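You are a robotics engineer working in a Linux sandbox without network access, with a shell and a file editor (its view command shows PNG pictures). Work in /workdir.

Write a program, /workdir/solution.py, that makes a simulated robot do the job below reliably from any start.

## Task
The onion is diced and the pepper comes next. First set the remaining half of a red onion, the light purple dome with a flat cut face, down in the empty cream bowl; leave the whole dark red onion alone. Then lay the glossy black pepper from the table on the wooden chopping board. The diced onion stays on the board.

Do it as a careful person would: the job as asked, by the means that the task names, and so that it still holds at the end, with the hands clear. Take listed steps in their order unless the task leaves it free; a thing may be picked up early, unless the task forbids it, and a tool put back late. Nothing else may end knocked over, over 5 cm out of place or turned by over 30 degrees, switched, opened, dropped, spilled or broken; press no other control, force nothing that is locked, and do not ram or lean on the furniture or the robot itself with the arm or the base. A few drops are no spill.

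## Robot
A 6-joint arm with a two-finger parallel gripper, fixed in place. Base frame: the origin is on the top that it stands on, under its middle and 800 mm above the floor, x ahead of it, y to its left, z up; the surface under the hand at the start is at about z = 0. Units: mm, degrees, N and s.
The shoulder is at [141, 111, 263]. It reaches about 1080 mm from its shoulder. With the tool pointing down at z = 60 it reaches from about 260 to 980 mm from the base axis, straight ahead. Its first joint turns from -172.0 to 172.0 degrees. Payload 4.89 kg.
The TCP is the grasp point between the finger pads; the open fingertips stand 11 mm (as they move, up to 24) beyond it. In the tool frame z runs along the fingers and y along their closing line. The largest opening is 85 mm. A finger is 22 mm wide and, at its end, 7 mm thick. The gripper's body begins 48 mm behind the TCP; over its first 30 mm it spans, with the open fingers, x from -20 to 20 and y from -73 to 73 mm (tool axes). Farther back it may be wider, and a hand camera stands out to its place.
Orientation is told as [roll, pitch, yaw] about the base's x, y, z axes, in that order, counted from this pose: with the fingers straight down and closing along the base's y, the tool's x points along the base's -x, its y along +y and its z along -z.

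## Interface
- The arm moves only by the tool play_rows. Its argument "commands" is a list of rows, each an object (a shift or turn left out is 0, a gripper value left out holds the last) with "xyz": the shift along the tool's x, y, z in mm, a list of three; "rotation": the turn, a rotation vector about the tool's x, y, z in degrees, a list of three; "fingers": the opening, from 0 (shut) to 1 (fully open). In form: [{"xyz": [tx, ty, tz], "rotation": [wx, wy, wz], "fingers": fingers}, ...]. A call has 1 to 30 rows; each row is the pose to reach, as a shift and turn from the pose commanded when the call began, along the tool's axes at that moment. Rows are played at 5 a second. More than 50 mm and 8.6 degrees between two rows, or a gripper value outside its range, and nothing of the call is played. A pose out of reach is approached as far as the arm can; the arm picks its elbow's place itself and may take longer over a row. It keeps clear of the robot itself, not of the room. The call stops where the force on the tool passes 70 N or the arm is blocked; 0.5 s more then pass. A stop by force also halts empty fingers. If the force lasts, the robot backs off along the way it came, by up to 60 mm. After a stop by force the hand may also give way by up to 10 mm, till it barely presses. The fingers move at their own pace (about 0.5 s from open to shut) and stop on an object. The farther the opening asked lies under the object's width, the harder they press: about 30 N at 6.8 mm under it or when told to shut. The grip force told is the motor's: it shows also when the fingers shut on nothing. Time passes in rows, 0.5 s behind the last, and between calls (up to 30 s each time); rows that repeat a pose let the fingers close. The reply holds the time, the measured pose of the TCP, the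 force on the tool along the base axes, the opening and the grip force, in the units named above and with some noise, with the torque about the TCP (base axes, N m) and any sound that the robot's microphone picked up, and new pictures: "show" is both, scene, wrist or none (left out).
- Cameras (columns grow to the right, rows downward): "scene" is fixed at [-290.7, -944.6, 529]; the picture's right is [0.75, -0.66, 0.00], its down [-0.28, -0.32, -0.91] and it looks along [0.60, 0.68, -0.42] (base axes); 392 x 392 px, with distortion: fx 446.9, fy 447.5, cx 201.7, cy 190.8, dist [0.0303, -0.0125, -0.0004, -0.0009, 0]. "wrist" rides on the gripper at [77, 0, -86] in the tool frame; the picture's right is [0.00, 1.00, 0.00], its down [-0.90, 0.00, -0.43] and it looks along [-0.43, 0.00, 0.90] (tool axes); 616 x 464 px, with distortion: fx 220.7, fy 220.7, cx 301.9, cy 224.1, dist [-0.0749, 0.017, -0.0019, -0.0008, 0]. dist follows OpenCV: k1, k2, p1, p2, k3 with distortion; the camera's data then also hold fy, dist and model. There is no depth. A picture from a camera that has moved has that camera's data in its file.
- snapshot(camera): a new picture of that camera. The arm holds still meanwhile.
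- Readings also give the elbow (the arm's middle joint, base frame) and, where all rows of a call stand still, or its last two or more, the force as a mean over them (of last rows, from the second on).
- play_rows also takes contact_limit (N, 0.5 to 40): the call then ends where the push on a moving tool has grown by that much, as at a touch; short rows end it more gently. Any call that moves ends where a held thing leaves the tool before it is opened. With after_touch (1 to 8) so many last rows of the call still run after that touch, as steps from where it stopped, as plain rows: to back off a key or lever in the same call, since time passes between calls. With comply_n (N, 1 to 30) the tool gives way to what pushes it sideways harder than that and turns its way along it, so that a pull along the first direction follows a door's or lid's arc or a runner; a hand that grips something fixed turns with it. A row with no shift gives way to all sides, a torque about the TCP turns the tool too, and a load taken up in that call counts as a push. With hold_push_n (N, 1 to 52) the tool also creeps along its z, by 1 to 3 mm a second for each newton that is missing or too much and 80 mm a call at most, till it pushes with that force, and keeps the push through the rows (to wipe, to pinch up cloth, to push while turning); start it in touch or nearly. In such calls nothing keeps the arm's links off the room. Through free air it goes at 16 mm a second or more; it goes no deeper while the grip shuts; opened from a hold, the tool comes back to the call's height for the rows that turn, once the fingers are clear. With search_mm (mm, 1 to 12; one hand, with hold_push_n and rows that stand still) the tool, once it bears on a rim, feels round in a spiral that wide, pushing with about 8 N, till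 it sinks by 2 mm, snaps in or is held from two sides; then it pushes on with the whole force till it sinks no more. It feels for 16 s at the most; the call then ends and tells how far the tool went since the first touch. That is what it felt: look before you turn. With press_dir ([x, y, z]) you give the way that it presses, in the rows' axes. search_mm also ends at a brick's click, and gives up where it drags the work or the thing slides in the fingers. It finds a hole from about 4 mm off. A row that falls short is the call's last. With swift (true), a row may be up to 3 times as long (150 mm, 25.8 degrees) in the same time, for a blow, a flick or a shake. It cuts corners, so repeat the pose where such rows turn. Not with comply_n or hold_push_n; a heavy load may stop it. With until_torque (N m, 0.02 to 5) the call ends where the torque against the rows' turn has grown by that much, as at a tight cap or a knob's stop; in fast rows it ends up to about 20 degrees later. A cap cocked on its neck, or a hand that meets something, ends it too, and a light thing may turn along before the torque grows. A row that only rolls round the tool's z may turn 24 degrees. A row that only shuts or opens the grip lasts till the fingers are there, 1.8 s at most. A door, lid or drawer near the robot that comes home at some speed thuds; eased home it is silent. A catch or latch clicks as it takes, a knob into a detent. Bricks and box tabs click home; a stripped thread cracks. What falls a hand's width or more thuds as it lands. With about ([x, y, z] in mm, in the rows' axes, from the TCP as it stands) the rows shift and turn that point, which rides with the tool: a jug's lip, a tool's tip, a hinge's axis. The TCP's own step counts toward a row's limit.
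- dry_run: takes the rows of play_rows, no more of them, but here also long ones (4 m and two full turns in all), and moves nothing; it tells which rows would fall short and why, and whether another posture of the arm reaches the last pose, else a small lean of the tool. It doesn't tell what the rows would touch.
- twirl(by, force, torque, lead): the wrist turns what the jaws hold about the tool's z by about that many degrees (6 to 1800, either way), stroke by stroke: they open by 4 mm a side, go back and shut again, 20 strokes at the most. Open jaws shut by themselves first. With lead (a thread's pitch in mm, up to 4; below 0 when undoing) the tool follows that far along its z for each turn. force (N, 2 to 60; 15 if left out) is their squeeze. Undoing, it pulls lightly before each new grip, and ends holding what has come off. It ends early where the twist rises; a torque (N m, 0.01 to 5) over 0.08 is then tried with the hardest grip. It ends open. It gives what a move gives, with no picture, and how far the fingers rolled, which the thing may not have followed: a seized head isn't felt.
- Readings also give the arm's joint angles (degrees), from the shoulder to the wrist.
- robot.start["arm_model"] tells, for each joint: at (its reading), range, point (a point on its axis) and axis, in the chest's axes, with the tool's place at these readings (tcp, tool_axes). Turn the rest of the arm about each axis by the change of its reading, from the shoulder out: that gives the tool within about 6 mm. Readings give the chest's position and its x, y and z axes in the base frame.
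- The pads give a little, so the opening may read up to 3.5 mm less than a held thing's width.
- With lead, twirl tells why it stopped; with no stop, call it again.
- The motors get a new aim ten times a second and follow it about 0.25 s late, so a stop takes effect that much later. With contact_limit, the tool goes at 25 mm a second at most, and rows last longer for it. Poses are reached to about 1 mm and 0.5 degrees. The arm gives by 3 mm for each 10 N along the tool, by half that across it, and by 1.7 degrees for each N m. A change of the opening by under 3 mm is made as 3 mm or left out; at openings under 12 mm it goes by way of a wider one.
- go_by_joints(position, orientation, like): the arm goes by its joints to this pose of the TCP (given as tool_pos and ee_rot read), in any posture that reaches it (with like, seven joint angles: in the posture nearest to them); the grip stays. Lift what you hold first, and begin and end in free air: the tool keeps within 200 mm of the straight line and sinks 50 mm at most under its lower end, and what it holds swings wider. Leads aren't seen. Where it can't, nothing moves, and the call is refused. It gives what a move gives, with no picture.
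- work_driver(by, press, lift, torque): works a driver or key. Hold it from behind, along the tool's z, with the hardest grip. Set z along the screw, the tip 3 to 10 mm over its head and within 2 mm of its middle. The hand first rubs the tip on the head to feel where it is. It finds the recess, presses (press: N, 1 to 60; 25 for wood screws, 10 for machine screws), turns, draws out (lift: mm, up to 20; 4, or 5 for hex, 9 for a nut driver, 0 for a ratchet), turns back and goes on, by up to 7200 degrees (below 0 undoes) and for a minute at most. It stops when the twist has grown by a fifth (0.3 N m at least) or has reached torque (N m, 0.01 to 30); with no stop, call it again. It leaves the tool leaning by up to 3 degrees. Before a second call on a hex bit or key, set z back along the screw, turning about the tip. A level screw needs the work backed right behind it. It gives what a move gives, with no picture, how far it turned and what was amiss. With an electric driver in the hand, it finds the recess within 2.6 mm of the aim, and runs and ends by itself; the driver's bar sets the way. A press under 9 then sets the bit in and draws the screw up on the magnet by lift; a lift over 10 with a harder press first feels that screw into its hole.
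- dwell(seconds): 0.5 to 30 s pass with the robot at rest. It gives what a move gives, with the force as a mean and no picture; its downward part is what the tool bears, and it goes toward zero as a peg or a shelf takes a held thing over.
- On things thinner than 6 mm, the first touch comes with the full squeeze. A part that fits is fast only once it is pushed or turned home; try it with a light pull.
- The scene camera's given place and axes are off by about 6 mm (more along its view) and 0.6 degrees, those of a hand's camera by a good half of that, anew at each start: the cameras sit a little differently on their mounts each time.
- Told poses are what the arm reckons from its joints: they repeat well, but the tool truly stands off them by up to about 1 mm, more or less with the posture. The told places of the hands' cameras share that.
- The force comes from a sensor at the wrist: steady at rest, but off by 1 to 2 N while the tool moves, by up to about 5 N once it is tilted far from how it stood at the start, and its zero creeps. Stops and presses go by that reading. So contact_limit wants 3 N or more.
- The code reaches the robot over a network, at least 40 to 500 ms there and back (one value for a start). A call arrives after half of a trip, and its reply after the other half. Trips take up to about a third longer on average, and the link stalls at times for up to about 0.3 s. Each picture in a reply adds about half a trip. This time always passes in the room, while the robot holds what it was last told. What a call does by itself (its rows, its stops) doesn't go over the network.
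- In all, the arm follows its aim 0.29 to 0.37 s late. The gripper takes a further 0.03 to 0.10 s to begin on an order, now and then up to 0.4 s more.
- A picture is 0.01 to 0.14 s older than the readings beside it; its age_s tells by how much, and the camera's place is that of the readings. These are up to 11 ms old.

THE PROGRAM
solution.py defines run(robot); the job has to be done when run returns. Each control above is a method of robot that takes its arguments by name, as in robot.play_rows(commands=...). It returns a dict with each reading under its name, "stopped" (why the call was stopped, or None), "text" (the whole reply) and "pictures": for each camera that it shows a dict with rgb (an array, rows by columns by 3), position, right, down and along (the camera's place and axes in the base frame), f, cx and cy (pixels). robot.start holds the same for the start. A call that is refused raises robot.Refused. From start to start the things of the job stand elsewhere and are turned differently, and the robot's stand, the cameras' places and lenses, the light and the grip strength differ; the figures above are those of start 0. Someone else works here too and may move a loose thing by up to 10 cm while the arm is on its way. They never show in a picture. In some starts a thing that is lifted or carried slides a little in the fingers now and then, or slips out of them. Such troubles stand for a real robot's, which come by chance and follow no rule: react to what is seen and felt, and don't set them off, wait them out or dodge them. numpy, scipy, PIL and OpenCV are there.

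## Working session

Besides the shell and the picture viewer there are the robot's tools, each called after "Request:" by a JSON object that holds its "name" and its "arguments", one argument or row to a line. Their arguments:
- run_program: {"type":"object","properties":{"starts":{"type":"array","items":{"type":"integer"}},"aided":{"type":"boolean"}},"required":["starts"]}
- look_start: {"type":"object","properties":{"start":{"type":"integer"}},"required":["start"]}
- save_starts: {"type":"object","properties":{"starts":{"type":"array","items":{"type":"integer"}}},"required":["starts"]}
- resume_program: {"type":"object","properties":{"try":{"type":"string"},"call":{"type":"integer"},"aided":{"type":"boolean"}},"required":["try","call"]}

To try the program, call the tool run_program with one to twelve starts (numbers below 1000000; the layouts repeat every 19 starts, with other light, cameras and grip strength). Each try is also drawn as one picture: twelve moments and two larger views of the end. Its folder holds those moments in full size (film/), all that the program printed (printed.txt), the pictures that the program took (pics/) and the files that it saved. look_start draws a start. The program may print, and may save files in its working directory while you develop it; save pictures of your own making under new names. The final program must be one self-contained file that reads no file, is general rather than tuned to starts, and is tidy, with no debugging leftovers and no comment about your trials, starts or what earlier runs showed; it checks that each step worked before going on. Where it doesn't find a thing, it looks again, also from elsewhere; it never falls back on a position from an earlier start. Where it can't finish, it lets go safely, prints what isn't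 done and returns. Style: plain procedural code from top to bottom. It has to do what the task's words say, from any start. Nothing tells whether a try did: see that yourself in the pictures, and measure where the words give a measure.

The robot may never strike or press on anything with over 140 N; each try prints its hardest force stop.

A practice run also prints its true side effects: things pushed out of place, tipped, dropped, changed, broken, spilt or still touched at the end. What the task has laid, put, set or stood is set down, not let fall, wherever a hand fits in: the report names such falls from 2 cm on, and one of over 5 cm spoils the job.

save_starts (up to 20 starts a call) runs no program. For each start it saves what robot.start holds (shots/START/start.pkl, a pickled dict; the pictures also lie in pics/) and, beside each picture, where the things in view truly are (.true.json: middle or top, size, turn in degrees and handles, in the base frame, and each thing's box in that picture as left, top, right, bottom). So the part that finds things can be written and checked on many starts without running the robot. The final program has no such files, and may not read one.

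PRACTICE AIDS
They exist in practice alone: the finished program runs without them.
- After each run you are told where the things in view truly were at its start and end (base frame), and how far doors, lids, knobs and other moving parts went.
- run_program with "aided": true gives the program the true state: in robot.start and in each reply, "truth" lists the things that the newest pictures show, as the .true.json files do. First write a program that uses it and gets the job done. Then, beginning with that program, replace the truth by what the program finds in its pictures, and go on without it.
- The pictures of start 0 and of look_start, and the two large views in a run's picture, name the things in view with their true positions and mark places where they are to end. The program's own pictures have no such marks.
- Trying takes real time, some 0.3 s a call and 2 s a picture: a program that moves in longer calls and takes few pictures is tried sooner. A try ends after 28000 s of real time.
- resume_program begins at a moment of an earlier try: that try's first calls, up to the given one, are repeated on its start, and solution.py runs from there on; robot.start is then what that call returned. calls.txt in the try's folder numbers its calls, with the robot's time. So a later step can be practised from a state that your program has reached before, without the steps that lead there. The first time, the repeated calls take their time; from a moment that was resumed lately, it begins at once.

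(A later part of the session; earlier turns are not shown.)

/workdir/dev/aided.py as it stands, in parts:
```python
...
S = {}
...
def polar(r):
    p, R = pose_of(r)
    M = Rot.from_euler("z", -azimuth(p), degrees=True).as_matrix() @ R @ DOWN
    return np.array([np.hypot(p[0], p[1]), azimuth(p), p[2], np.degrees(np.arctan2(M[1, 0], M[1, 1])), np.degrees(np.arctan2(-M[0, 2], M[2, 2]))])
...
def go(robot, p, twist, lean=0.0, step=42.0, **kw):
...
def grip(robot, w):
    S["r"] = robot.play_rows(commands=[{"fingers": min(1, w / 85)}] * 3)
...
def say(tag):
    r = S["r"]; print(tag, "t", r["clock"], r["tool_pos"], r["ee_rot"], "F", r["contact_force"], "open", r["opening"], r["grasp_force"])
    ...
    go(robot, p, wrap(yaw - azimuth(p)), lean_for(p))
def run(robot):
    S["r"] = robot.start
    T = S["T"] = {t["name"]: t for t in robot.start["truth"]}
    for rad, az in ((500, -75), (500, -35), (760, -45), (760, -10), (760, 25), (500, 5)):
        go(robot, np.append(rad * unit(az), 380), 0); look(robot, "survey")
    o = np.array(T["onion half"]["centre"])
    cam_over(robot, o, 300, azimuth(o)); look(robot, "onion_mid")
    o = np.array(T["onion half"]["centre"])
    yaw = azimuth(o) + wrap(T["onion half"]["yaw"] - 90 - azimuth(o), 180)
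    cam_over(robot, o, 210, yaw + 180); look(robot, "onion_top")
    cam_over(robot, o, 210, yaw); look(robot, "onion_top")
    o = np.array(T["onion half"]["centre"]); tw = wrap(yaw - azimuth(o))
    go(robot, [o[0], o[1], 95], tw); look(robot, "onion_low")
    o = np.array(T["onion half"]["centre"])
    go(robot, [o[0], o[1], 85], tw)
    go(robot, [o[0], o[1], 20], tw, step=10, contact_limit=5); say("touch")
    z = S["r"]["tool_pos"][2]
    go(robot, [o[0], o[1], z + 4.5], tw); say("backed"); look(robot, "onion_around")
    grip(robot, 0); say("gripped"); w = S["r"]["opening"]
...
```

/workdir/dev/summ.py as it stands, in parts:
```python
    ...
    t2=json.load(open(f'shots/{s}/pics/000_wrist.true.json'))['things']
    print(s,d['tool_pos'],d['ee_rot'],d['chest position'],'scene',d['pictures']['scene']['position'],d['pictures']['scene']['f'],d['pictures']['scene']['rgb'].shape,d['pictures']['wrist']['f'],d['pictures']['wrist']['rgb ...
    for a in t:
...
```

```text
truly, at the end (base frame, mm): onion half middle [1009.0, -127.0, 37.0], turned 83.0 degrees; cereal bowl middle [1005.0, -125.0, 34.0], turned 115.0 degrees; poblano pepper middle [528.0, -384.0, 43.0], turned 90.0 degrees; chopping board top [609.0, -306.0, 18.0], turned -180.0 degrees; onion piece middle [593.0, -386.0, 21.0], turned -180.0 degrees; onion piece middle [603.0, -371.0, 28.0], turned 179.0 degrees; onion piece middle [617.0, -402.0, 21.0], turned -180.0 degrees; onion piece middle [611.0, -391.0, 21.0], turned 180.0 degrees; onion piece middle [619.0, -373.0, 29.0], turned 178.0 degrees; onion piece middle [610.0, -379.0, 22.0], turned 180.0 degrees; onion piece middle [597.0, -367.0, 21.0], turned 180.0 degrees; onion piece middle [617.0, -379.0, 22.0], turned 180.0 degrees; onion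 piece middle [602.0, -352.0, 27.0], turned 180.0 degrees; onion piece middle [603.0, -347.0, 29.0], turned -180.0 degrees; onion piece middle [599.0, -362.0, 21.0], turned 180.0 degrees; onion piece middle [614.0, -351.0, 31.0], turned 158.0 degrees
truly, parts that move: kitchen scale tare button slides from 0 (shut) to 2 (open) mm: -0 at the start, -0 to -0 on the way, -0 at the end
   stopped: stopped in row 8: the force on the tool changed by as much as was asked; the commanded pose now lies on the row's line, as far along as the tool got
touch t 42.2 [548.3, -348.6, 28.5] [0.0, 0.0, 41.1] F [0.6, -0.1, 1.3] open 85.2 0.2
backed t 43.5 [548.0, -348.4, 32.6] [-0.1, -0.1, 41.1] F [0.3, 0.0, -0.1] open 85.2 0.0
gripped t 46.1 [547.6, -349.1, 34.4] [0.0, 0.0, 41.0] F [0.0, 0.6, 2.8] open 69.3 39.1
lifted t 48.0 [547.8, -349.0, 129.0] [0.0, 0.0, 41.0] F [0.5, 0.3, -1.7] open 68.7 37.7
over bowl t 53.1 [1006.6, -125.6, 150.8] [0.1, -16.2, -7.2] F [0.7, 0.2, -2.6] open 68.7 38.2
   stopped: stopped in row 9: the force on the tool changed by as much as was asked; the commanded pose now lies on the row's line, as far along as the tool got
touch t 59.0 [1006.1, -125.5, 38.7] [-0.3, -12.9, -7.1] F [2.5, 0.1, -0.9] open 69.3 38.3
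released t 61.6 [1005.4, -124.9, 38.5] [-0.2, -12.9, -7.2] F [1.1, -0.4, -0.5] open 77.1 0.0
up t 63.9 [980.9, -121.3, 146.0] [0.0, -13.3, -6.8] F [0.6, 0.2, -1.0] open 77.1 0.1
{'name': 'onion half', 'centre': [1009.0, -127.0, 37.0], 'size': [76.0, 85.0, 41.0], 'yaw': 83.0, 'tilt': 7, 'foot_top_z': [11.0, 63.0]} {'name': 'cereal bowl', 'centre': [1005.0, -125.0, 34.0], 'size': [150.0, 148.0, 68.0], 'yaw': 115.0, 'tilt': 0, 'foot_top_z': [0.0, 68.0]}
down t 84.8 [400.8, -548.5, 28.6] [-0.1, 0.3, 9.9] F [0.2, 0.2, 0.3] open 85.2 0.0
gripped t 87.5 [401.2, -548.7, 30.2] [-0.1, 0.3, 9.9] F [-0.4, 1.0, 2.5] open 56.1 38.2
lifted t 89.3 [400.4, -548.4, 128.1] [-0.3, -0.3, 9.9] F [0.0, 0.2, -0.9] open 56.1 38.1
   stopped: stopped in row 5: the force on the tool changed by as much as was asked; the commanded pose now lies on the row's line, as far along as the tool got
touch t 97.2 [529.5, -375.8, 47.9] [0.3, 0.3, -90.0] F [0.3, 0.1, 1.1] open 56.1 37.6
released t 98.9 [529.5, -375.8, 47.9] [0.3, 0.3, -90.0] F [-0.1, 0.2, 0.3] open 71.1 0.1
{'name': 'poblano pepper', 'centre': [528.0, -384.0, 43.0], 'size': [136.0, 63.0, 51.0], 'yaw': 90.0, 'tilt': 4, 'foot_top_z': [15.0, 72.0]}

start 26: the program ran to its end; ended at 101 s after 60 calls; force stops 0; side effects: none; picture: runs/004_start26/film.png
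truly, at the start (base frame, mm): onion half middle [448.0, -449.0, 38.0], turned 131.0 degrees; cereal bowl middle [780.0, 0.0, 34.0], turned -33.0 degrees; poblano pepper middle [349.0, -591.0, 26.0], turned -179.0 degrees; chopping board top [509.0, -406.0, 18.0], turned -180.0 degrees
truly, at the end (base frame, mm): onion half middle [780.0, -1.0, 37.0], turned 91.0 degrees; cereal bowl middle [780.0, 0.0, 34.0], turned -33.0 degrees; poblano pepper middle [430.0, -485.0, 43.0], turned 89.0 degrees; chopping board top [509.0, -405.0, 18.0], turned -180.0 degrees; onion piece middle [493.0, -486.0, 21.0], turned -180.0 degrees; onion piece middle [503.0, -471.0, 28.0], turned 179.0 degrees; onion piece middle [517.0, -502.0, 21.0], turned -180.0 degrees; onion piece middle [511.0, -491.0, 21.0], turned -180.0 degrees; onion piece middle [519.0, -473.0, 29.0], turned 178.0 degrees; onion piece middle [510.0, -479.0, 22.0], turned -180.0 degrees; onion piece middle [497.0, -467.0, 21.0], turned 180.0 degrees; onion piece middle [517.0, -479.0, 22.0], turned -180.0 degrees; onion piece middle [503.0, -452.0, 27.0], turned 180.0 degrees; onion piece middle [503.0, -447.0, 29.0], turned -180.0 degrees; onion piece middle [500.0, -462.0, 21.0], turned -180.0 degrees; onion piece middle [514.0, -451.0, 31.0], turned 157.0 degrees
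   stopped: stopped in row 8: the force on the tool changed by as much as was asked; the commanded pose now lies on the row's line, as far along as the tool got
touch t 43.2 [412.4, -471.3, 29.4] [0.1, 0.3, 37.3] F [-0.4, 0.8, 2.2] open 85.2 0.5
backed t 44.3 [412.2, -471.2, 33.3] [0.2, 0.3, 37.3] F [0.0, 0.1, -0.1] open 85.2 0.1
gripped t 46.7 [412.2, -471.1, 34.7] [-0.2, -0.1, 37.3] F [-0.3, 0.5, 3.9] open 70.0 29.0
lifted t 48.5 [411.7, -470.3, 128.7] [0.1, 0.0, 37.3] F [-0.3, 0.0, -1.2] open 70.0 27.7
over bowl t 53.1 [781.4, -1.2, 149.0] [0.1, 0.0, 0.1] F [-0.6, -0.3, -0.8] open 70.0 28.2
   stopped: stopped in row 9: the force on the tool changed by as much as was asked; the commanded pose now lies on the row's line, as far along as the tool got
touch t 58.9 [780.1, -0.2, 33.9] [-0.3, 0.3, -0.4] F [-0.5, -0.4, 1.2] open 70.0 28.3
released t 60.4 [780.1, -0.2, 34.1] [-0.3, 0.3, -0.4] F [-0.1, 0.0, 1.5] open 78.0 0.3
up t 62.6 [779.8, -0.2, 144.0] [0.1, -0.1, 0.1] F [0.0, -0.2, -0.2] open 78.0 0.1
{'name': 'onion half', 'centre': [780.0, -1.0, 37.0], 'size': [76.0, 85.0, 41.0], 'yaw': 91.0, 'tilt': 2, 'foot_top_z': [15.0, 59.0]} {'name': 'cereal bowl', 'centre': [780.0, 0.0, 34.0], 'size': [150.0, 148.0, 68.0], 'yaw': -33.0, 'tilt': 0, 'foot_top_z': [0.0, 68.0]}
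down t 82.9 [340.7, -591.0, 28.1] [0.0, -0.4, 1.3] F [-0.4, -0.2, 0.6] open 85.2 0.0
gripped t 84.9 [340.4, -591.5, 32.4] [-0.3, -0.2, 1.5] F [-1.3, 3.1, 9.8] open 57.6 30.1
lifted t 86.7 [340.5, -590.9, 125.7] [0.1, 0.2, 1.0] F [-0.7, -0.4, -0.9] open 57.6 28.9
   stopped: stopped in row 4: the force on the tool changed by as much as was asked; the commanded pose now lies on the row's line, as far along as the tool got
touch t 93.9 [429.3, -476.3, 50.5] [-0.1, -0.1, -90.1] F [0.2, 0.1, 1.2] open 57.6 29.3
released t 95.5 [429.3, -476.3, 50.5] [-0.1, -0.1, -90.1] F [0.0, -0.1, 0.9] open 73.2 0.0
{'name': 'poblano pepper', 'centre': [430.0, -485.0, 43.0], 'size': [136.0, 63.0, 51.0], 'yaw': 89.0, 'tilt': 4, 'foot_top_z': [15.0, 72.0]}

start 27: the program crashed; ended at 105 s after 51 calls; force stops 0; side effects: poblano is still touched; picture: runs/004_start27/film.png
truly, at the start (base frame, mm): onion half middle [448.0, -449.0, 38.0], turned 131.0 degrees; cereal bowl middle [727.0, -10.0, 34.0], turned 29.0 degrees; poblano pepper middle [274.0, -683.0, 25.0], turned 80.0 degrees; chopping board top [509.0, -406.0, 18.0], turned -180.0 degrees; celery stick middle [167.0, -418.0, 38.0], turned 178.0 degrees; enamel bowl middle [156.0, -421.0, 49.0], turned -180.0 degrees; celery stick middle [153.0, -466.0, 8.0], turned -179.0 degrees; celery stick middle [148.0, -438.0, 8.0], turned 179.0 degrees; paper towel middle [361.0, -750.0, 2.0], its own corners [[392.0, -597.0, 0.0], [222.0, -818.0, 1.0], [331.0, -902.0, 10.0], [502.0, -683.0, 0.0]], 100% lying open; celery stick middle [156.0, -370.0, 8.0], turned 178.0 degrees; measuring jug middle [30.0, -760.0, 73.0], turned 20.0 degrees; onion piece middle [493.0, -486.0, 21.0], turned -180.0 degrees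; onion piece middle [503.0, -471.0, 28.0], turned 179.0 degrees; onion piece middle [457.0, -394.0, 21.0], turned -180.0 degrees; onion piece middle [462.0, -378.0, 31.0], turned 179.0 degrees; onion piece middle [517.0, -502.0, 21.0], turned -180.0 degrees
truly, at the end (base frame, mm): onion half middle [729.0, -11.0, 37.0], turned 89.0 degrees; cereal bowl middle [727.0, -10.0, 34.0], turned 29.0 degrees; poblano pepper middle [273.0, -684.0, 123.0], turned 81.0 degrees; chopping board top [509.0, -406.0, 18.0], turned -180.0 degrees; paper towel middle [361.0, -750.0, 2.0], its own corners [[392.0, -597.0, 0.0], [222.0, -818.0, 1.0], [331.0, -902.0, 10.0], [502.0, -683.0, 0.0]], 100% lying open; celery stick middle [153.0, -466.0, 8.0], turned -179.0 degrees; measuring jug middle [30.0, -760.0, 73.0], turned 20.0 degrees; enamel bowl middle [156.0, -421.0, 49.0], turned -180.0 degrees; onion piece middle [536.0, -499.0, 22.0], turned 180.0 degrees; red onion middle [591.0, -619.0, 44.0], turned -150.0 degrees; onion piece middle [530.0, -478.0, 22.0], turned 180.0 degrees; onion piece middle [541.0, -472.0, 21.0], turned 180.0 degrees; onion piece middle [462.0, -378.0, 31.0], turned 179.0 degrees; onion piece middle [494.0, -400.0, 35.0], turned 179.0 degrees; chopping board middle [509.0, -406.0, 9.0], turned -180.0 degrees; onion piece middle [539.0, -407.0, 32.0], turned -178.0 degrees
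   stopped: stopped in row 8: the force on the tool changed by as much as was asked; the commanded pose now lies on the row's line, as far along as the tool got
touch t 50.3 [426.1, -470.1, 28.4] [0.1, 0.3, 40.9] F [-0.5, 0.3, 1.4] open 85.2 0.3
backed t 51.8 [426.1, -470.3, 32.7] [0.0, -0.2, 40.9] F [0.0, 0.2, 0.1] open 85.2 0.0
gripped t 55.2 [426.1, -470.6, 34.0] [0.0, 0.0, 40.9] F [-0.5, -0.3, 2.7] open 70.0 34.8
lifted t 57.4 [425.8, -469.9, 128.9] [0.0, -0.1, 40.9] F [0.0, -0.2, -1.3] open 70.0 34.3
over bowl t 62.4 [725.8, -8.5, 148.7] [-0.3, 0.2, -0.5] F [-0.8, -0.4, -1.5] open 70.0 34.3
   stopped: stopped in row 10: the force on the tool changed by as much as was asked; the commanded pose now lies on the row's line, as far along as the tool got
touch t 69.8 [726.9, -10.1, 33.3] [-0.1, -0.2, -1.0] F [-0.3, 0.0, -0.8] open 69.6 34.3
released t 71.8 [727.0, -10.1, 33.5] [-0.2, -0.2, -1.0] F [-0.2, 0.1, 1.4] open 78.0 0.0
up t 74.4 [726.7, -10.0, 143.6] [0.3, 0.0, -0.5] F [0.0, -0.1, 0.0] open 78.0 0.1
{'name': 'onion half', 'centre': [729.0, -11.0, 37.0], 'size': [76.0, 85.0, 41.0], 'yaw': 89.0, 'tilt': 5, 'foot_top_z': [12.0, 63.0]} {'name': 'cereal bowl', 'centre': [727.0, -10.0, 34.0], 'size': [150.0, 148.0, 68.0], 'yaw': 29.0, 'tilt': 0, 'foot_top_z': [0.0, 68.0]}
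down t 99.9 [275.1, -674.9, 27.9] [0.1, -0.1, -99.9] F [-0.3, -0.2, 0.8] open 85.2 0.0
gripped t 102.5 [275.3, -675.2, 29.7] [0.1, -0.2, -99.9] F [-0.2, 1.3, 4.6] open 55.5 34.4
lifted t 104.8 [275.1, -675.0, 127.9] [-0.2, 0.2, -99.9] F [0.0, -0.3, -0.7] open 55.2 33.9
Traceback (most recent call last):
  File "solution.py", line 104, in run
    by = T["chopping board"]["yaw"]; bd = np.array(T["chopping board"]["top"])
                                                   ~~~~~~~~~~~~~~~~~~~^^^^^^^
KeyError: 'top'

start 28: the program ran to its end; ended at 92 s after 60 calls; force stops 0; side effects: none; picture: runs/004_start28/film.png
truly, at the start (base frame, mm): onion half middle [498.0, -399.0, 38.0], turned 131.0 degrees; cereal bowl middle [909.0, 6.0, 34.0], turned 174.0 degrees; poblano pepper middle [321.0, -588.0, 25.0], turned 173.0 degrees; chopping board top [559.0, -356.0, 18.0], turned -180.0 degrees; onion piece middle [614.0, -230.0, 20.0], turned 125.0 degrees; onion piece middle [592.0, -246.0, 23.0], turned -180.0 degrees; onion piece middle [563.0, -265.0, 30.0], turned -177.0 degrees; onion piece middle [519.0, -263.0, 23.0], turned -180.0 degrees; onion piece middle [522.0, -267.0, 23.0], turned -180.0 degrees; onion piece middle [619.0, -240.0, 20.0], turned -41.0 degrees; onion piece middle [600.0, -253.0, 23.0], turned -180.0 degrees; onion piece middle [575.0, -271.0, 29.0], turned -179.0 degrees; onion piece middle [567.0, -279.0, 33.0], turned 179.0 degrees; onion piece middle [525.0, -273.0, 23.0], turned -180.0 degrees
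truly, at the end (base frame, mm): onion half middle [909.0, 7.0, 37.0], turned 91.0 degrees; cereal bowl middle [909.0, 7.0, 34.0], turned 175.0 degrees; poblano pepper middle [479.0, -433.0, 43.0], turned 90.0 degrees; chopping board top [559.0, -356.0, 18.0], turned 180.0 degrees; onion piece middle [543.0, -436.0, 21.0], turned -180.0 degrees; onion piece middle [553.0, -421.0, 28.0], turned 179.0 degrees; onion piece middle [567.0, -452.0, 21.0], turned -180.0 degrees; onion piece middle [561.0, -441.0, 21.0], turned 180.0 degrees; onion piece middle [569.0, -423.0, 29.0], turned 178.0 degrees; onion piece middle [560.0, -429.0, 22.0], turned 180.0 degrees; onion piece middle [547.0, -417.0, 21.0], turned 180.0 degrees; onion piece middle [567.0, -429.0, 22.0], turned 180.0 degrees; onion piece middle [552.0, -402.0, 27.0], turned 180.0 degrees; onion piece middle [553.0, -397.0, 29.0], turned -180.0 degrees; onion piece middle [549.0, -412.0, 21.0], turned 180.0 degrees; onion piece middle [564.0, -401.0, 31.0], turned 158.0 degrees
truly, parts that move: kitchen scale tare button slides from 0 (shut) to 2 (open) mm: -0 at the start, -0 to -0 on the way, -0 at the end
   stopped: stopped in row 7: the force on the tool changed by as much as was asked; the commanded pose now lies on the row's line, as far along as the tool got
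touch t 39.0 [498.8, -399.1, 29.0] [0.0, -0.2, 40.9] F [0.1, 0.4, 2.8] open 85.1 0.7
backed t 40.1 [497.3, -398.8, 33.5] [0.1, -0.3, 40.9] F [1.2, -0.6, 0.5] open 85.1 0.0
gripped t 41.7 [497.4, -399.3, 34.5] [0.0, 0.2, 40.9] F [0.3, 0.3, 3.8] open 70.4 25.2
lifted t 43.3 [497.9, -399.2, 128.8] [0.1, -0.3, 40.9] F [0.1, 0.6, -1.3] open 70.4 24.3
over bowl t 47.7 [907.9, 7.4, 148.7] [0.0, 0.1, 0.5] F [1.2, -0.3, -0.5] open 70.4 24.9
   stopped: stopped in row 10: the force on the tool changed by as much as was asked; the commanded pose now lies on the row's line, as far along as the tool got
touch t 53.1 [909.3, 5.8, 34.3] [-0.1, 0.1, 0.5] F [-0.7, -0.7, 1.9] open 70.4 24.6
released t 54.5 [908.8, 6.1, 34.7] [0.1, 0.1, 0.5] F [0.3, -1.2, 1.5] open 78.7 0.1
up t 56.6 [909.0, 6.3, 144.6] [-0.1, -0.1, 0.0] F [1.2, -1.0, 0.3] open 78.7 0.1
{'name': 'onion half', 'centre': [909.0, 7.0, 37.0], 'size': [76.0, 85.0, 41.0], 'yaw': 91.0, 'tilt': 4, 'foot_top_z': [14.0, 60.0]} {'name': 'cereal bowl', 'centre': [909.0, 7.0, 34.0], 'size': [150.0, 148.0, 68.0], 'yaw': 175.0, 'tilt': 0, 'foot_top_z': [0.0, 68.0]}
down t 75.5 [312.8, -586.9, 27.0] [-0.3, 0.1, -6.9] F [0.3, -0.6, 1.0] open 84.8 0.1
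gripped t 77.3 [312.9, -586.9, 28.6] [0.0, 0.4, -6.9] F [-1.2, 0.2, 3.2] open 57.3 26.1
lifted t 79.2 [313.1, -586.9, 128.9] [0.1, 0.1, -6.9] F [0.3, 0.0, -0.9] open 57.3 25.3
   stopped: stopped in row 5: the force on the tool changed by as much as was asked; the commanded pose now lies on the row's line, as far along as the tool got
touch t 86.0 [479.2, -426.0, 46.7] [0.1, 0.0, -89.9] F [0.0, 0.0, 1.3] open 57.3 25.2
released t 87.4 [479.2, -426.0, 46.6] [0.1, 0.0, -89.9] F [-0.3, 0.3, 0.4] open 72.8 0.1
{'name': 'poblano pepper', 'centre': [479.0, -433.0, 43.0], 'size': [136.0, 63.0, 51.0], 'yaw': 90.0, 'tilt': 4, 'foot_top_z': [15.0, 72.0]}

start 29: the program crashed; ended at 59 s after 39 calls; force stops 0; side effects: none; picture: runs/004_start29/film.png
truly, at the start (base frame, mm): onion half middle [635.0, -1.0, 38.0], turned 176.0 degrees; cereal bowl middle [786.0, 450.0, 34.0], turned -32.0 degrees; poblano pepper middle [665.0, -172.0, 26.0], turned -134.0 degrees; chopping board top [647.0, 73.0, 18.0], turned -135.0 degrees; measuring jug middle [559.0, -516.0, 73.0], turned 65.0 degrees; enamel bowl middle [408.0, -188.0, 49.0], turned -135.0 degrees; celery stick middle [414.0, -177.0, 38.0], turned -137.0 degrees; celery stick middle [438.0, -221.0, 8.0], turned -134.0 degrees; celery stick middle [414.0, -205.0, 8.0], turned -136.0 degrees; celery stick middle [372.0, -152.0, 8.0], turned -137.0 degrees; casserole lid middle [212.0, -523.0, 135.0], turned -55.0 degrees; paper towel middle [786.0, -275.0, 2.0], its own corners [[699.0, -145.0, 0.0], [735.0, -421.0, 1.0], [872.0, -403.0, 10.0], [838.0, -128.0, 0.0]], 100% lying open
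truly, at the end (base frame, mm): onion half middle [787.0, 449.0, 37.0], turned 121.0 degrees; cereal bowl middle [786.0, 451.0, 34.0], turned -32.0 degrees; poblano pepper middle [665.0, -172.0, 26.0], turned -134.0 degrees; chopping board top [647.0, 73.0, 18.0], turned -135.0 degrees; onion piece middle [645.0, 225.0, 19.0], turned -12.0 degrees; onion piece middle [656.0, 217.0, 20.0], turned 50.0 degrees; onion piece middle [626.0, 225.0, 20.0], turned -110.0 degrees; onion piece middle [671.0, 209.0, 19.0], turned 55.0 degrees; onion piece middle [641.0, 217.0, 19.0], turned -168.0 degrees; onion piece middle [611.0, 223.0, 21.0], turned -119.0 degrees; onion piece middle [624.0, 218.0, 19.0], turned -169.0 degrees; onion piece middle [658.0, 206.0, 20.0], turned -83.0 degrees; onion piece middle [679.0, 201.0, 19.0], turned 93.0 degrees; onion piece middle [606.0, 222.0, 21.0], turned -119.0 degrees; onion piece middle [705.0, 197.0, 20.0], turned -135.0 degrees; onion piece middle [669.0, 194.0, 20.0], turned -78.0 degrees
truly, parts that move: dial turns from 0 (shut) to 355 (open) degrees: 0 at the start, 0 to 0 on the way, 0 at the end; kitchen scale tare button slides from 0 (shut) to 2 (open) mm: -0 at the start, -0 to -0 on the way, -0 at the end
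   stopped: stopped in row 7: the force on the tool changed by as much as was asked; the commanded pose now lies on the row's line, as far along as the tool got
touch t 36.5 [635.4, -0.9, 28.8] [0.0, 0.0, 85.9] F [0.0, -0.5, 0.8] open 85.2 0.1
backed t 37.6 [633.9, -1.4, 33.0] [-0.1, 0.0, 85.9] F [0.4, 0.8, -0.4] open 85.2 0.1
gripped t 39.8 [634.3, -1.3, 34.6] [-0.1, 0.0, 86.2] F [-0.8, 0.6, 3.4] open 68.9 34.5
lifted t 41.5 [635.1, -1.2, 128.4] [0.0, -0.1, 86.2] F [0.2, 0.3, -1.8] open 68.9 34.3
over bowl t 45.3 [787.7, 449.7, 148.6] [0.1, 0.2, 29.4] F [-0.2, -0.3, -2.6] open 68.9 33.9
   stopped: stopped in row 10: the force on the tool changed by as much as was asked; the commanded pose now lies on the row's line, as far along as the tool got
touch t 50.6 [786.7, 449.9, 34.7] [-0.4, 0.0, 29.9] F [0.4, 0.1, -1.3] open 68.9 34.3
released t 52.1 [786.6, 449.9, 34.8] [-0.4, 0.0, 29.9] F [0.2, 0.2, 0.1] open 76.8 0.0
up t 54.2 [786.0, 450.2, 144.6] [0.3, -0.3, 29.9] F [0.1, 0.9, 0.1] open 76.8 0.1
{'name': 'onion half', 'centre': [787.0, 449.0, 37.0], 'size': [76.0, 85.0, 41.0], 'yaw': 121.0, 'tilt': 2, 'foot_top_z': [15.0, 60.0]} {'name': 'cereal bowl', 'centre': [786.0, 451.0, 34.0], 'size': [150.0, 148.0, 68.0], 'yaw': -32.0, 'tilt': 0, 'foot_top_z': [0.0, 68.0]}
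Traceback (most recent call last):
  File "solution.py", line 93, in run
    bd = np.array(T["chopping board"]["top"])
                  ~~~~~~~~~~~~~~~~~~~^^^^^^^
KeyError: 'top'
```

```bash
cd /workdir; ls runs/004_start20; grep -n "" runs/004_start20/calls.txt | sed -n '20,30p;46,53p' | tr '\n' ';'
python3 - <<'E'
src=open('dev/aided.py').read()
head=src[:src.index('def run(robot)')]
open('dev/head.py','w').write(head)
open('solution.py','w').write(head+'''
def run(robot):
    S["r"] = robot.start
    say("start")
    p = np.array(S["r"]["tool_pos"]); tw = polar(S["r"])[3]
    for seq in ([78, 75], [77, 74], [79, 76, 73], [72], [71]):
        for w in seq:
            grip(robot, w); r = S["r"]; print(w, r["opening"], r["grasp_force"], r["contact_force"][2], end=" | ")
        go(robot, p + [0, 0, 12], tw); r = robot.dwell(seconds=1); print("lifted", r["opening"], r["grasp_force"], r["contact_force"][2], [t["centre"] for t in robot.snapshot(camera="wrist")["truth"] if t["name"] == "onion half"])
        go(robot, p, tw); grip(robot, 85)
''')
E
```

```text
calls.txt
film
film.png
log.pkl
pics
printed.txt
solution.py
20:20 33.3 s play_rows;21:21 33.3 s snapshot;22:22 34.4 s play_rows;23:23 37.7 s play_rows;24:24 38.7 s play_rows;25:25 38.8 s snapshot;26:26 40.9 s play_rows;27:27 43.1 s play_rows;28:28 43.2 s snapshot;29:29 47.2 s play_rows;30:30 47.3 s snapshot;46:46 69.8 s play_rows;47:47 69.9 s snapshot;48:48 74.0 s play_rows;49:49 74.0 s snapshot;50:50 75.9 s play_rows;51:51 77.6 s play_rows;52:52 81.2 s play_rows;53:53 81.3 s snapshot;
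```

Request:
{"name": "resume_program", "arguments": {
  "try": "runs/004_start20",
  "call": 24,
  "aided": true
}}

```text
start 20: the program ran to its end; ended at 79 s after 34 calls; force stops 0; side effects: none; picture: runs/005_start20/film.png
truly, at the start (base frame, mm): onion half middle [398.0, -350.0, 38.0], turned 131.0 degrees; cereal bowl middle [943.0, -186.0, 34.0], turned -60.0 degrees; poblano pepper middle [298.0, -491.0, 26.0], turned -179.0 degrees; chopping board top [459.0, -306.0, 18.0], turned 180.0 degrees; onion piece middle [467.0, -229.0, 33.0], turned 179.0 degrees; onion piece middle [474.0, -259.0, 36.0], turned 178.0 degrees; onion piece middle [487.0, -231.0, 30.0], turned -179.0 degrees; onion piece middle [499.0, -253.0, 33.0], turned -171.0 degrees; onion piece middle [463.0, -215.0, 30.0], turned -177.0 degrees; onion piece middle [516.0, -248.0, 33.0], turned -175.0 degrees; onion piece middle [475.0, -221.0, 29.0], turned -179.0 degrees; onion piece middle [456.0, -261.0, 36.0], turned 178.0 degrees; onion piece middle [473.0, -237.0, 30.0], turned -171.0 degrees; onion piece middle [457.0, -236.0, 32.0], turned -172.0 degrees; onion piece middle [487.0, -248.0, 31.0], turned 167.0 degrees; onion piece middle [468.0, -280.0, 38.0], turned -179.0 degrees
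truly, at the end (base frame, mm): onion half middle [398.0, -351.0, 38.0], turned 131.0 degrees; cereal bowl middle [943.0, -186.0, 34.0], turned -60.0 degrees; poblano pepper middle [298.0, -491.0, 26.0], turned -179.0 degrees; chopping board top [459.0, -306.0, 18.0], turned 180.0 degrees; onion piece middle [446.0, -367.0, 21.0], turned 180.0 degrees; onion piece middle [449.0, -362.0, 21.0], turned 180.0 degrees; onion piece middle [453.0, -347.0, 29.0], turned -180.0 degrees; onion piece middle [452.0, -352.0, 27.0], turned -180.0 degrees; onion piece middle [445.0, -323.0, 31.0], turned 179.0 degrees; onion piece middle [452.0, -356.0, 21.0], turned 180.0 degrees; onion piece middle [453.0, -332.0, 28.0], turned -180.0 degrees; onion piece middle [453.0, -371.0, 28.0], turned 179.0 degrees; onion piece middle [443.0, -387.0, 21.0], turned 180.0 degrees; onion piece middle [453.0, -333.0, 25.0], turned -180.0 degrees; onion piece middle [407.0, -294.0, 21.0], turned 180.0 degrees; onion piece middle [436.0, -304.0, 28.0], turned -179.0 degrees
start t 38.7 [398.1, -350.1, 33.2] [0.1, 0.3, 41.0] F [-0.5, 0.2, -0.4] open 85.0 0.0
78 78.0 0.0 -0.3 | 75 75.2 0.7 -0.2 | lifted 75.2 0.2 -0.2 [[398.0, -350.0, 38.0]]
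77 77.3 0.1 0.2 | 74 74.9 1.9 0.8 | lifted 74.9 1.3 -1.7 [[399.0, -349.0, 49.0]]
79 79.1 0.0 0.3 | 76 76.3 0.1 0.1 | 73 74.5 3.5 0.6 | lifted 73.8 2.7 -1.6 [[399.0, -350.0, 50.0]]
72 73.5 5.6 1.3 |    stopped: stopped in row 2: the held thing left the tool; the commanded pose is now the measured one
lifted 73.1 2.9 0.0 [[398.0, -351.0, 38.0]]
71 73.1 7.6 2.2 | lifted 73.1 6.6 -1.6 [[397.0, -349.0, 45.0]]
```

```bash
cd /workdir; cp dev/head.py solution.py; cat >> solution.py <<'E'
def run(robot):
    S["r"] = robot.start
    p = np.array(S["r"]["tool_pos"]); tw = polar(S["r"])[3]
    for seq in ([71, 68, 65], [66], [66], [66], [66], [66], [74], [72], [71], [63]):
        for w in seq:
            grip(robot, w); r = S["r"]; print(w, r["opening"], r["grasp_force"], r["contact_force"][2], end=" | ")
        go(robot, p + [0, 0, 15], tw); r = robot.dwell(seconds=1); print("lifted", r["opening"], r["grasp_force"], r["contact_force"][2], [(t["centre"], t["tilt"]) for t in robot.snapshot(camera="wrist")["truth"] if t["name"] == "onion half"])
        go(robot, p, tw); grip(robot, 85)
    go(robot, p + [0, 0, 250], tw, 30); robot.snapshot(camera="wrist")
E
```

```text
(no output)
```

Request:
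{"name": "resume_program", "arguments": {
  "try": "runs/004_start20",
  "call": 24,
  "aided": true
}}

```text
start 20: the program ran to its end; ended at 120 s after 64 calls; force stops 0; side effects: none; picture: runs/006_start20/film.png
truly, at the start (base frame, mm): onion half middle [398.0, -350.0, 38.0], turned 131.0 degrees; cereal bowl middle [943.0, -186.0, 34.0], turned -60.0 degrees; poblano pepper middle [298.0, -491.0, 26.0], turned -179.0 degrees; chopping board top [459.0, -306.0, 18.0], turned 180.0 degrees; onion piece middle [467.0, -229.0, 33.0], turned 179.0 degrees; onion piece middle [474.0, -259.0, 36.0], turned 178.0 degrees; onion piece middle [487.0, -231.0, 30.0], turned -179.0 degrees; onion piece middle [499.0, -253.0, 33.0], turned -171.0 degrees; onion piece middle [463.0, -215.0, 30.0], turned -177.0 degrees; onion piece middle [516.0, -248.0, 33.0], turned -175.0 degrees; onion piece middle [475.0, -221.0, 29.0], turned -179.0 degrees; onion piece middle [456.0, -261.0, 36.0], turned 178.0 degrees; onion piece middle [473.0, -237.0, 30.0], turned -171.0 degrees; onion piece middle [457.0, -236.0, 32.0], turned -172.0 degrees; onion piece middle [487.0, -248.0, 31.0], turned 167.0 degrees; onion piece middle [468.0, -280.0, 38.0], turned -179.0 degrees
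truly, at the end (base frame, mm): onion half middle [400.0, -348.0, 38.0], turned 131.0 degrees; cereal bowl middle [943.0, -186.0, 34.0], turned -60.0 degrees; poblano pepper middle [298.0, -491.0, 26.0], turned -179.0 degrees; chopping board top [459.0, -306.0, 18.0], turned 180.0 degrees; onion piece middle [445.0, -323.0, 31.0], turned 179.0 degrees; onion piece middle [443.0, -299.0, 34.0], turned 175.0 degrees; onion piece middle [453.0, -347.0, 29.0], turned -179.0 degrees; onion piece middle [451.0, -307.0, 31.0], turned 178.0 degrees; onion piece middle [434.0, -277.0, 35.0], turned -168.0 degrees; onion piece middle [464.0, -352.0, 30.0], turned 151.0 degrees; onion piece middle [452.0, -371.0, 28.0], turned 178.0 degrees; onion piece middle [452.0, -352.0, 27.0], turned -179.0 degrees; onion piece middle [436.0, -304.0, 28.0], turned -180.0 degrees; onion piece middle [411.0, -278.0, 31.0], turned 179.0 degrees; onion piece middle [451.0, -322.0, 27.0], turned 179.0 degrees; onion piece middle [468.0, -315.0, 31.0], turned -177.0 degrees
71 73.1 7.5 1.2 | 68 72.1 14.4 1.2 | 65 70.7 22.8 3.1 | lifted 70.3 22.8 -1.6 [([398.0, -349.0, 51.0], 0)]
66 71.0 19.6 3.5 | lifted 70.7 19.2 -1.3 [([399.0, -349.0, 51.0], 1)]
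66 71.0 19.3 3.2 | lifted 70.7 20.3 -2.0 [([398.0, -350.0, 49.0], 1)]
66 71.0 19.2 0.9 | lifted 70.7 20.6 -1.7 [([398.0, -349.0, 47.0], 0)]
66 71.0 19.3 3.5 | lifted 71.0 19.0 -1.6 [([399.0, -348.0, 46.0], 1)]
66 71.0 18.7 0.6 | lifted 71.0 19.1 -2.1 [([399.0, -349.0, 46.0], 0)]
74 74.9 1.4 0.6 | lifted 74.9 1.0 -1.8 [([400.0, -349.0, 46.0], 1)]
72 73.5 6.0 1.1 |    stopped: stopped in row 2: the held thing left the tool; the commanded pose is now the measured one
lifted 72.4 1.2 0.1 [([401.0, -349.0, 38.0], 0)]
71 73.1 6.6 1.3 | lifted 73.1 6.6 -1.6 [([400.0, -347.0, 48.0], 0)]
63 70.0 27.6 3.1 | lifted 70.0 23.6 -1.9 [([400.0, -348.0, 49.0], 1)]
```

```bash
cd /workdir; cat > dev/data.py <<'E'
import glob, pickle, numpy as np, cv2
def load(pattern='runs/00[34]_*/log.pkl'):
    out=[]
    for f in sorted(glob.glob(pattern)):
        for i,e in enumerate(pickle.load(open(f,'rb'))):
            e['id']=f.split('/')[1][4:].replace('start','s')+':'+str(i); out.append(e)
    return out
def where(e,name):
    t=e['known'][name]; return np.array(t.get('centre',t.get('top')),float)
def sheet(l,n,name,scale=1):
    l=[cv2.cvtColor(i,cv2.COLOR_GRAY2RGB) if i.ndim==2 else i for i in l]
    h=max(i.shape[0] for i in l); w=max(i.shape[1] for i in l)
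    l=[cv2.copyMakeBorder(i,0,h-i.shape[0],0,w-i.shape[1],0) for i in l]
    while len(l)%n: l.append(np.zeros_like(l[0]))
    im=np.vstack([np.hstack(l[i:i+n]) for i in range(0,len(l),n)])[:,:,::-1]
    cv2.imwrite(name,cv2.resize(im,None,fx=scale,fy=scale,interpolation=cv2.INTER_AREA) if scale!=1 else im)
def project(pic,P):
    d=np.asarray(P,float)-pic['position']
    z=d@pic['along']; x=d@pic['right']/z; y=d@pic['down']/z
    k1,k2,p1,p2,_=pic['dist']; r2=x*x+y*y; g=1+k1*r2+k2*r2*r2
    return pic['cx']+pic['f']*(x*g+2*p1*x*y+p2*(r2+2*x*x)), pic['cy']+pic['fy']*(y*g+p1*(r2+2*y*y)+2*p2*x*y)
def rect(pic,c,half,res,z):
    a=np.arange(-half,half+1e-6,res); X,Y=np.meshgrid(c[0]+a,c[1]+a,indexing='ij')
    u,v=project(pic,np.dstack([X,Y,np.full_like(X,z)]))
    return cv2.remap(pic['rgb'],u.astype('f4'),v.astype('f4'),cv2.INTER_LINEAR)
E
cat > dev/v1.py <<'E'
import sys; sys.path.insert(0,'dev')
from data import *
D=load()
l=[rect(e['pic'],where(e,'onion half'),60,0.8,26) for e in D if e['tag']=='onion_top'][1::2]
l+=[np.zeros_like(l[0])]*(11-len(l))
l2=[rect(e['pic'],where(e,'poblano pepper'),90,1.2,26) for e in D if e['tag']=='pepper_top']
l2+=[np.zeros_like(l[0])]*(11-len(l2))
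l3=[rect(e['pic'],where(e,'cereal bowl'),120,1.6,68) for e in D if e['tag']=='bowl_held'][::2]
l4=[rect(e['pic'],where(e,'poblano pepper'),150,2,26) for e in D if e['tag']=='survey' and e['id'].endswith(':0')]
l5=[rect(e['pic'],where(e,'cereal bowl'),150,2,68) for e in D if e['tag']=='survey' and e['id'].endswith(':3')]
sheet(l+l2+l3+l4+l5,11,'dev/a.png')
for e in D:
    if e['id'].endswith(':0'):
        p,R=e['pose']; c=e['pic']
        print(e['id'],(R.T@(c['position']-p)).round(1),(R.T@c['along']).round(3),(R.T@c['right']).round(3),c['f'],c['cx'],c['cy'],c['dist'][:2],c['rgb'][:250].mean((0,1)).round())
E
python3 dev/v1.py
```

```text
s6:0 [ 76.7   0.3 -86.4] [-0.43   0.001  0.903] [ 0.002  1.    -0.   ] 220.7 301.9 224.1 [-0.0749  0.017 ] [121. 114. 111.]
s19:0 [ 77.2  -0.  -86.6] [-0.43  -0.001  0.903] [-0.     1.     0.001] 220.7 301.9 224.1 [-0.0749  0.017 ] [101.  94.  91.]
s20:0 [ 76.6  -0.3 -86.4] [-0.429 -0.001  0.903] [0.001 1.    0.001] 220.7 301.9 224.1 [-0.0749  0.017 ] [107.  99.  99.]
s21:0 [ 76.7   0.1 -86.4] [-0.43  -0.001  0.903] [0.    1.    0.001] 220.7 301.9 224.1 [-0.0749  0.017 ] [81. 76. 74.]
s22:0 [ 76.5   0.1 -86.7] [-0.431  0.002  0.902] [ 0.     1.    -0.003] 220.7 301.9 224.1 [-0.0749  0.017 ] [110. 102.  95.]
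s23:0 [ 76.6   0.5 -86.5] [-0.43   0.     0.903] [0.003 1.    0.001] 220.7 301.9 224.1 [-0.0749  0.017 ] [119. 115. 116.]
s24:0 [ 77.3   0.5 -86.4] [-0.431 -0.002  0.902] [0.    1.    0.002] 220.7 301.9 224.1 [-0.0749  0.017 ] [88. 85. 83.]
s26:0 [ 76.4   0.4 -86.7] [-0.43  -0.003  0.903] [0.001 1.    0.003] 220.7 301.9 224.1 [-0.0749  0.017 ] [92. 84. 79.]
s27:0 [ 76.9   0.1 -86.4] [-0.427 -0.     0.904] [0.002 1.    0.001] 220.7 301.9 224.1 [-0.0749  0.017 ] [97. 95. 95.]
s28:0 [ 77.   -0.5 -86.3] [-0.43   0.     0.903] [0.001 1.    0.   ] 220.7 301.9 224.1 [-0.0749  0.017 ] [106.  97.  92.]
s29:0 [ 77.2   0.2 -86.6] [-0.43  -0.001  0.903] [-0.001  1.     0.001] 220.7 301.9 224.1 [-0.0749  0.017 ] [80. 72. 67.]
```

View /workdir/dev/a.png

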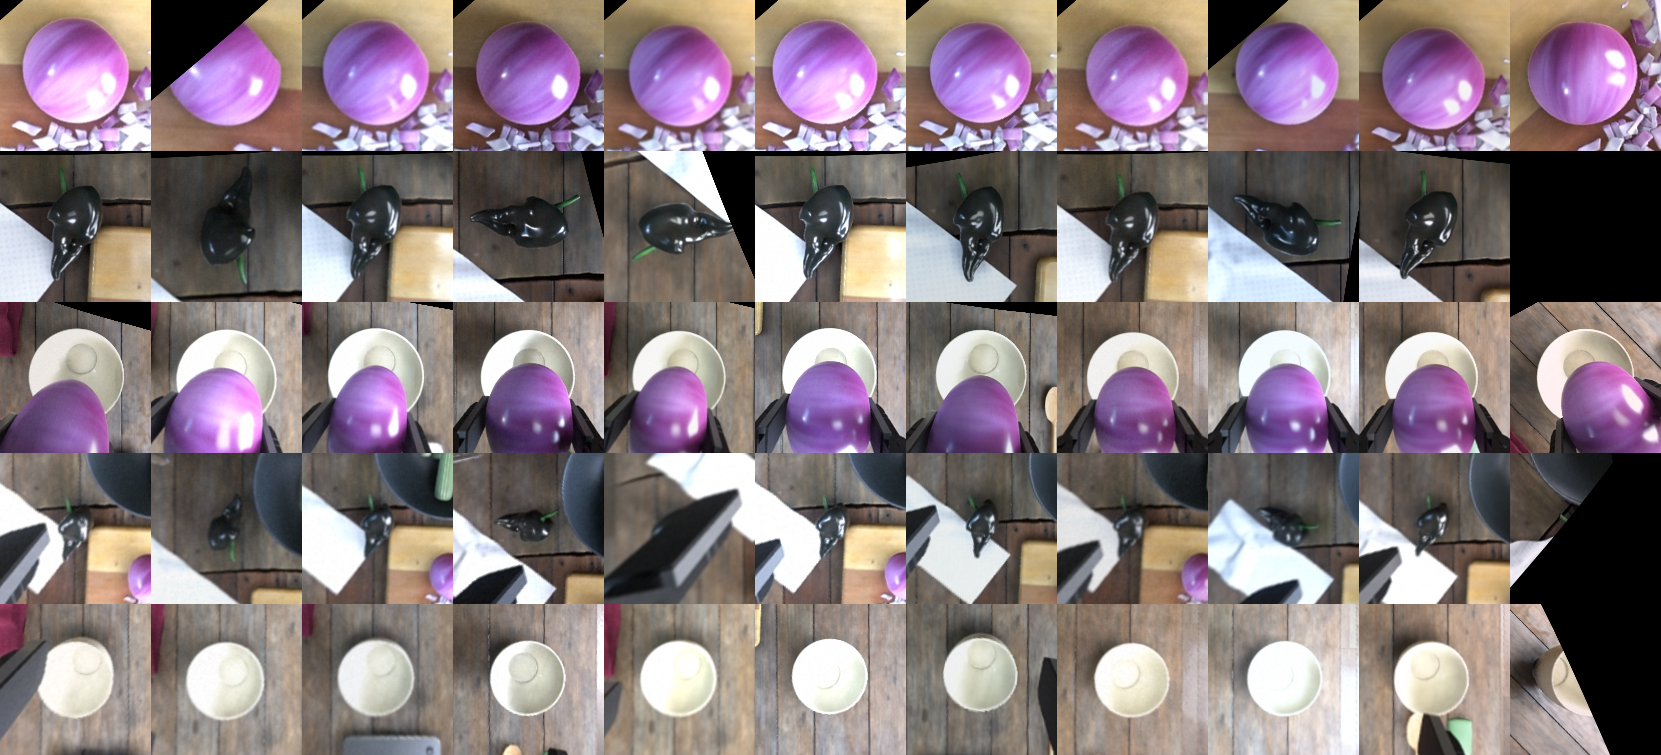

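```bash
cd /workdir; cat > dev/v2.py <<'E'
import sys; sys.path.insert(0,'dev')
from data import *
np.set_printoptions(precision=2,suppress=True,linewidth=200)
D=load()
def U(a): return np.array([np.cos(np.radians(a)),np.sin(np.radians(a))])
def st(pic,p,half=16):
    u,v=project(pic,p)
    if not(10<u<606 and 10<v<255): return ' '*17
    m=rect(pic,p,half,2,p[2]).reshape(-1,3).astype(float)+4
    return '%3d %5.2f %5.2f |'%(np.median(m[:,1]),np.median(np.log(m[:,0]/m[:,1])),np.median(np.log(m[:,2]/m[:,1])))
print(' '*10,''.join('%-17s'%n for n in 'half whole dice boardlight boardmid pepper nearpep bowl'.split()))
for e in D:
    if e['id'].split(':')[1] in ('1','3') or e['tag'] in('pepper_mid',):
        b=where(e,'chopping board'); y=e['known']['chopping board']['yaw']; ex,ey=-U(y),-U(y+90)
        at=lambda dx,dy,z:np.append(b[:2]+dx*ex+dy*ey,z)
        pe=where(e,'poblano pepper'); py=e['known']['poblano pepper']['yaw']
        if e['id'].endswith(':3'): print('%-10s'%e['id'],st(e['pic'],where(e,'cereal bowl')+[0,0,34],40)); continue
        print('%-10s'%e['id'],st(e['pic'],where(e,'onion half')),st(e['pic'],at(82,-213,44)),st(e['pic'],at(30,20,30)),st(e['pic'],at(-100,90,18)),st(e['pic'],at(-15,-125,18)),st(e['pic'],pe+np.append(10*U(py),0),14),st(e['pic'],pe+np.append(75*U(py)+30*U(py+90),-25),14))
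E
python3 dev/v2.py
```

```text
           half             whole            dice             boardlight       boardmid         pepper           nearpep          bowl             
s6:1       192  0.28  0.30 |                   219  0.06  0.12 | 258  0.00 -0.20 |                   104 -0.06  0.06 |  95  0.04 -0.10 |
s6:3                        
s6:16                         67  0.67  0.50 | 207  0.01  0.10 |                   165  0.24 -0.20 |  67 -0.04  0.03 |  81  0.08 -0.17 |
s19:1      176  0.29  0.38 |                   197  0.05  0.15 | 230  0.05 -0.24 | 141  0.23 -0.20 |  63 -0.15  0.04 |  87  0.03 -0.05 |
s19:3      251  0.00 -0.04 |
s19:16                        50  0.76  0.56 |                                     153  0.23 -0.22 |  41 -0.08  0.02 | 109  0.01 -0.02 |
s20:1      170  0.28  0.42 |                   194  0.04  0.17 | 223  0.05 -0.23 | 136  0.23 -0.19 |  74 -0.12  0.10 |  75  0.01 -0.15 |
s20:3                       
s20:16                        63  0.67  0.56 | 186  0.01  0.14 |                   145  0.22 -0.20 |  54 -0.08  0.05 |  74  0.04 -0.14 |
s21:1      106  0.44  0.63 |                   134  0.06  0.26 | 162  0.06 -0.24 |                    38 -0.15  0.06 |  43 -0.23  0.22 |
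s21:3      219  0.00 -0.07 |
s21:16                        39  0.79  0.58 |                                     112  0.27 -0.20 |  38 -0.02  0.03 |  64  0.05 -0.05 |
s22:1      155  0.37  0.47 |                   191  0.07  0.15 | 248  0.04 -0.30 | 138  0.25 -0.25 |                                    
s22:3      259  0.00 -0.04 |
s22:16                                                                                                52 -0.05 -0.02 |  94  0.11 -0.11 |
s23:1      173  0.29  0.39 |                   190  0.03  0.20 | 221  0.05 -0.21 | 145  0.22 -0.17 |  75 -0.11  0.11 |  81  0.01 -0.09 |
s23:3      258  0.00 -0.00 |
s23:16                        74  0.62  0.53 | 207  0.00  0.13 |                   163  0.21 -0.18 |  68 -0.09  0.06 |  89  0.03 -0.12 |
s24:1      149  0.27  0.43 |                   164  0.04  0.16 | 198  0.04 -0.25 |                    53 -0.10  0.04 |  79  0.01 -0.04 |
s24:3                       
s24:16                        59  0.63  0.52 | 140  0.00  0.12 |                   137  0.20 -0.20 |  57 -0.08  0.02 |  80  0.04 -0.07 |
s26:1      161  0.35  0.43 |                   195  0.08  0.14 | 224  0.08 -0.29 | 146  0.25 -0.22 |  79 -0.06  0.04 |  84  0.06 -0.14 |
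s26:3      247  0.02 -0.09 |
s26:16                        66  0.72  0.50 | 180  0.05  0.12 |                   144  0.26 -0.26 |  59 -0.04  0.00 |  84  0.08 -0.19 |
s27:1      167  0.27  0.43 |                   226  0.01  0.11 | 250  0.01 -0.20 | 158  0.19 -0.15 |  57 -0.18  0.14 |  79  0.03 -0.14 |
s27:3      259 -0.00  0.00 |
s27:16                        51  0.66  0.59 |                                     157  0.18 -0.15 |  48 -0.15  0.12 |  91  0.00 -0.07 |
s28:1      148  0.39  0.43 |                   174  0.09  0.16 | 215  0.09 -0.29 |                    81 -0.04  0.06 |  72  0.07 -0.06 |
s28:3      229  0.03 -0.13 |
s28:16                        56  0.71  0.51 |                                     147  0.28 -0.24 |  59 -0.02  0.00 |  85  0.07 -0.07 |
s29:1       96  0.50  0.57 |                   171  0.09  0.12 | 212  0.12 -0.28 | 125  0.31 -0.26 |  46 -0.02  0.02 |  68  0.11 -0.14 |
s29:3                       
```

```bash
cd /workdir; cat > dev/v3.py <<'E'
import sys; sys.path.insert(0,'dev')
from data import *
from scipy.optimize import least_squares
np.set_printoptions(precision=1,suppress=True,linewidth=200)
D=load()
last={}
for e in D:
    s=e['id'].split(':')[0]
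    for n in ('onion half','cereal bowl','poblano pepper','chopping board'):
        p=where(e,n)
        if (s,n) in last and np.linalg.norm((p-last[s,n][0])[:2])>5 and 'held' not in e['tag'] and 'after' not in e['tag']:
            print(e['id'],e['tag'],n,last[s,n][0],'->',p,'tcp before',last[s,n][1]-last[s,n][0],'after',e['pose'][0]-last[s,n][0])
        last[s,n]=(p,e['pose'][0])
# gripper outline
import glob
ims=[pickle.load(open(f,'rb'))['pictures']['wrist']['rgb'] for f in glob.glob('shots/*/start.pkl')]
G=[]
for s in set(e['id'].split(':')[0] for e in D):
    st=np.stack([e['pic']['rgb'].max(2) for e in D if e['id'].startswith(s+':') and e['opening']>84 and 'around' not in e['tag']])
    G.append(np.percentile(st,85,axis=0)<75)
G=np.sum(G,0)
im=cv2.cvtColor(np.where(G>0,100+G*14,0).astype('u1'),cv2.COLOR_GRAY2RGB)
for u in range(0,616,50): cv2.line(im,(u,200),(u,464),(255,0,0),1); cv2.putText(im,str(u),(u,215),0,0.4,(255,255,0))
for v in range(250,464,50): cv2.line(im,(0,v),(616,v),(255,0,0),1)
sheet([im[200:]]+[e['pic']['rgb'][100:364] for e in D if e['id'] in('s24:11','s24:21')],3,'dev/a.png')
E
python3 dev/v3.py
```

```text
s19:7 onion_top onion half [ 348. -399.   38.] -> [ 332. -456.   38.] tcp before [ 49.1 -58.9 178.1] after [-57.7 -50.   86. ]
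s22:9 onion_low onion half [ 448. -399.   38.] -> [ 428. -459.   38.] tcp before [58.7 50.7 85.6] after [-1.  -0.9 57.6]
s26:9 onion_low onion half [ 448. -449.   38.] -> [ 412. -471.   38.] tcp before [57.6 50.6 86.2] after [-0.2 -0.3 56.2]
s27:7 onion_top onion half [ 448. -449.   38.] -> [ 426. -470.   38.] tcp before [ 51.4 -54.9 176.1] after [-58.  -50.6  86.2]
```

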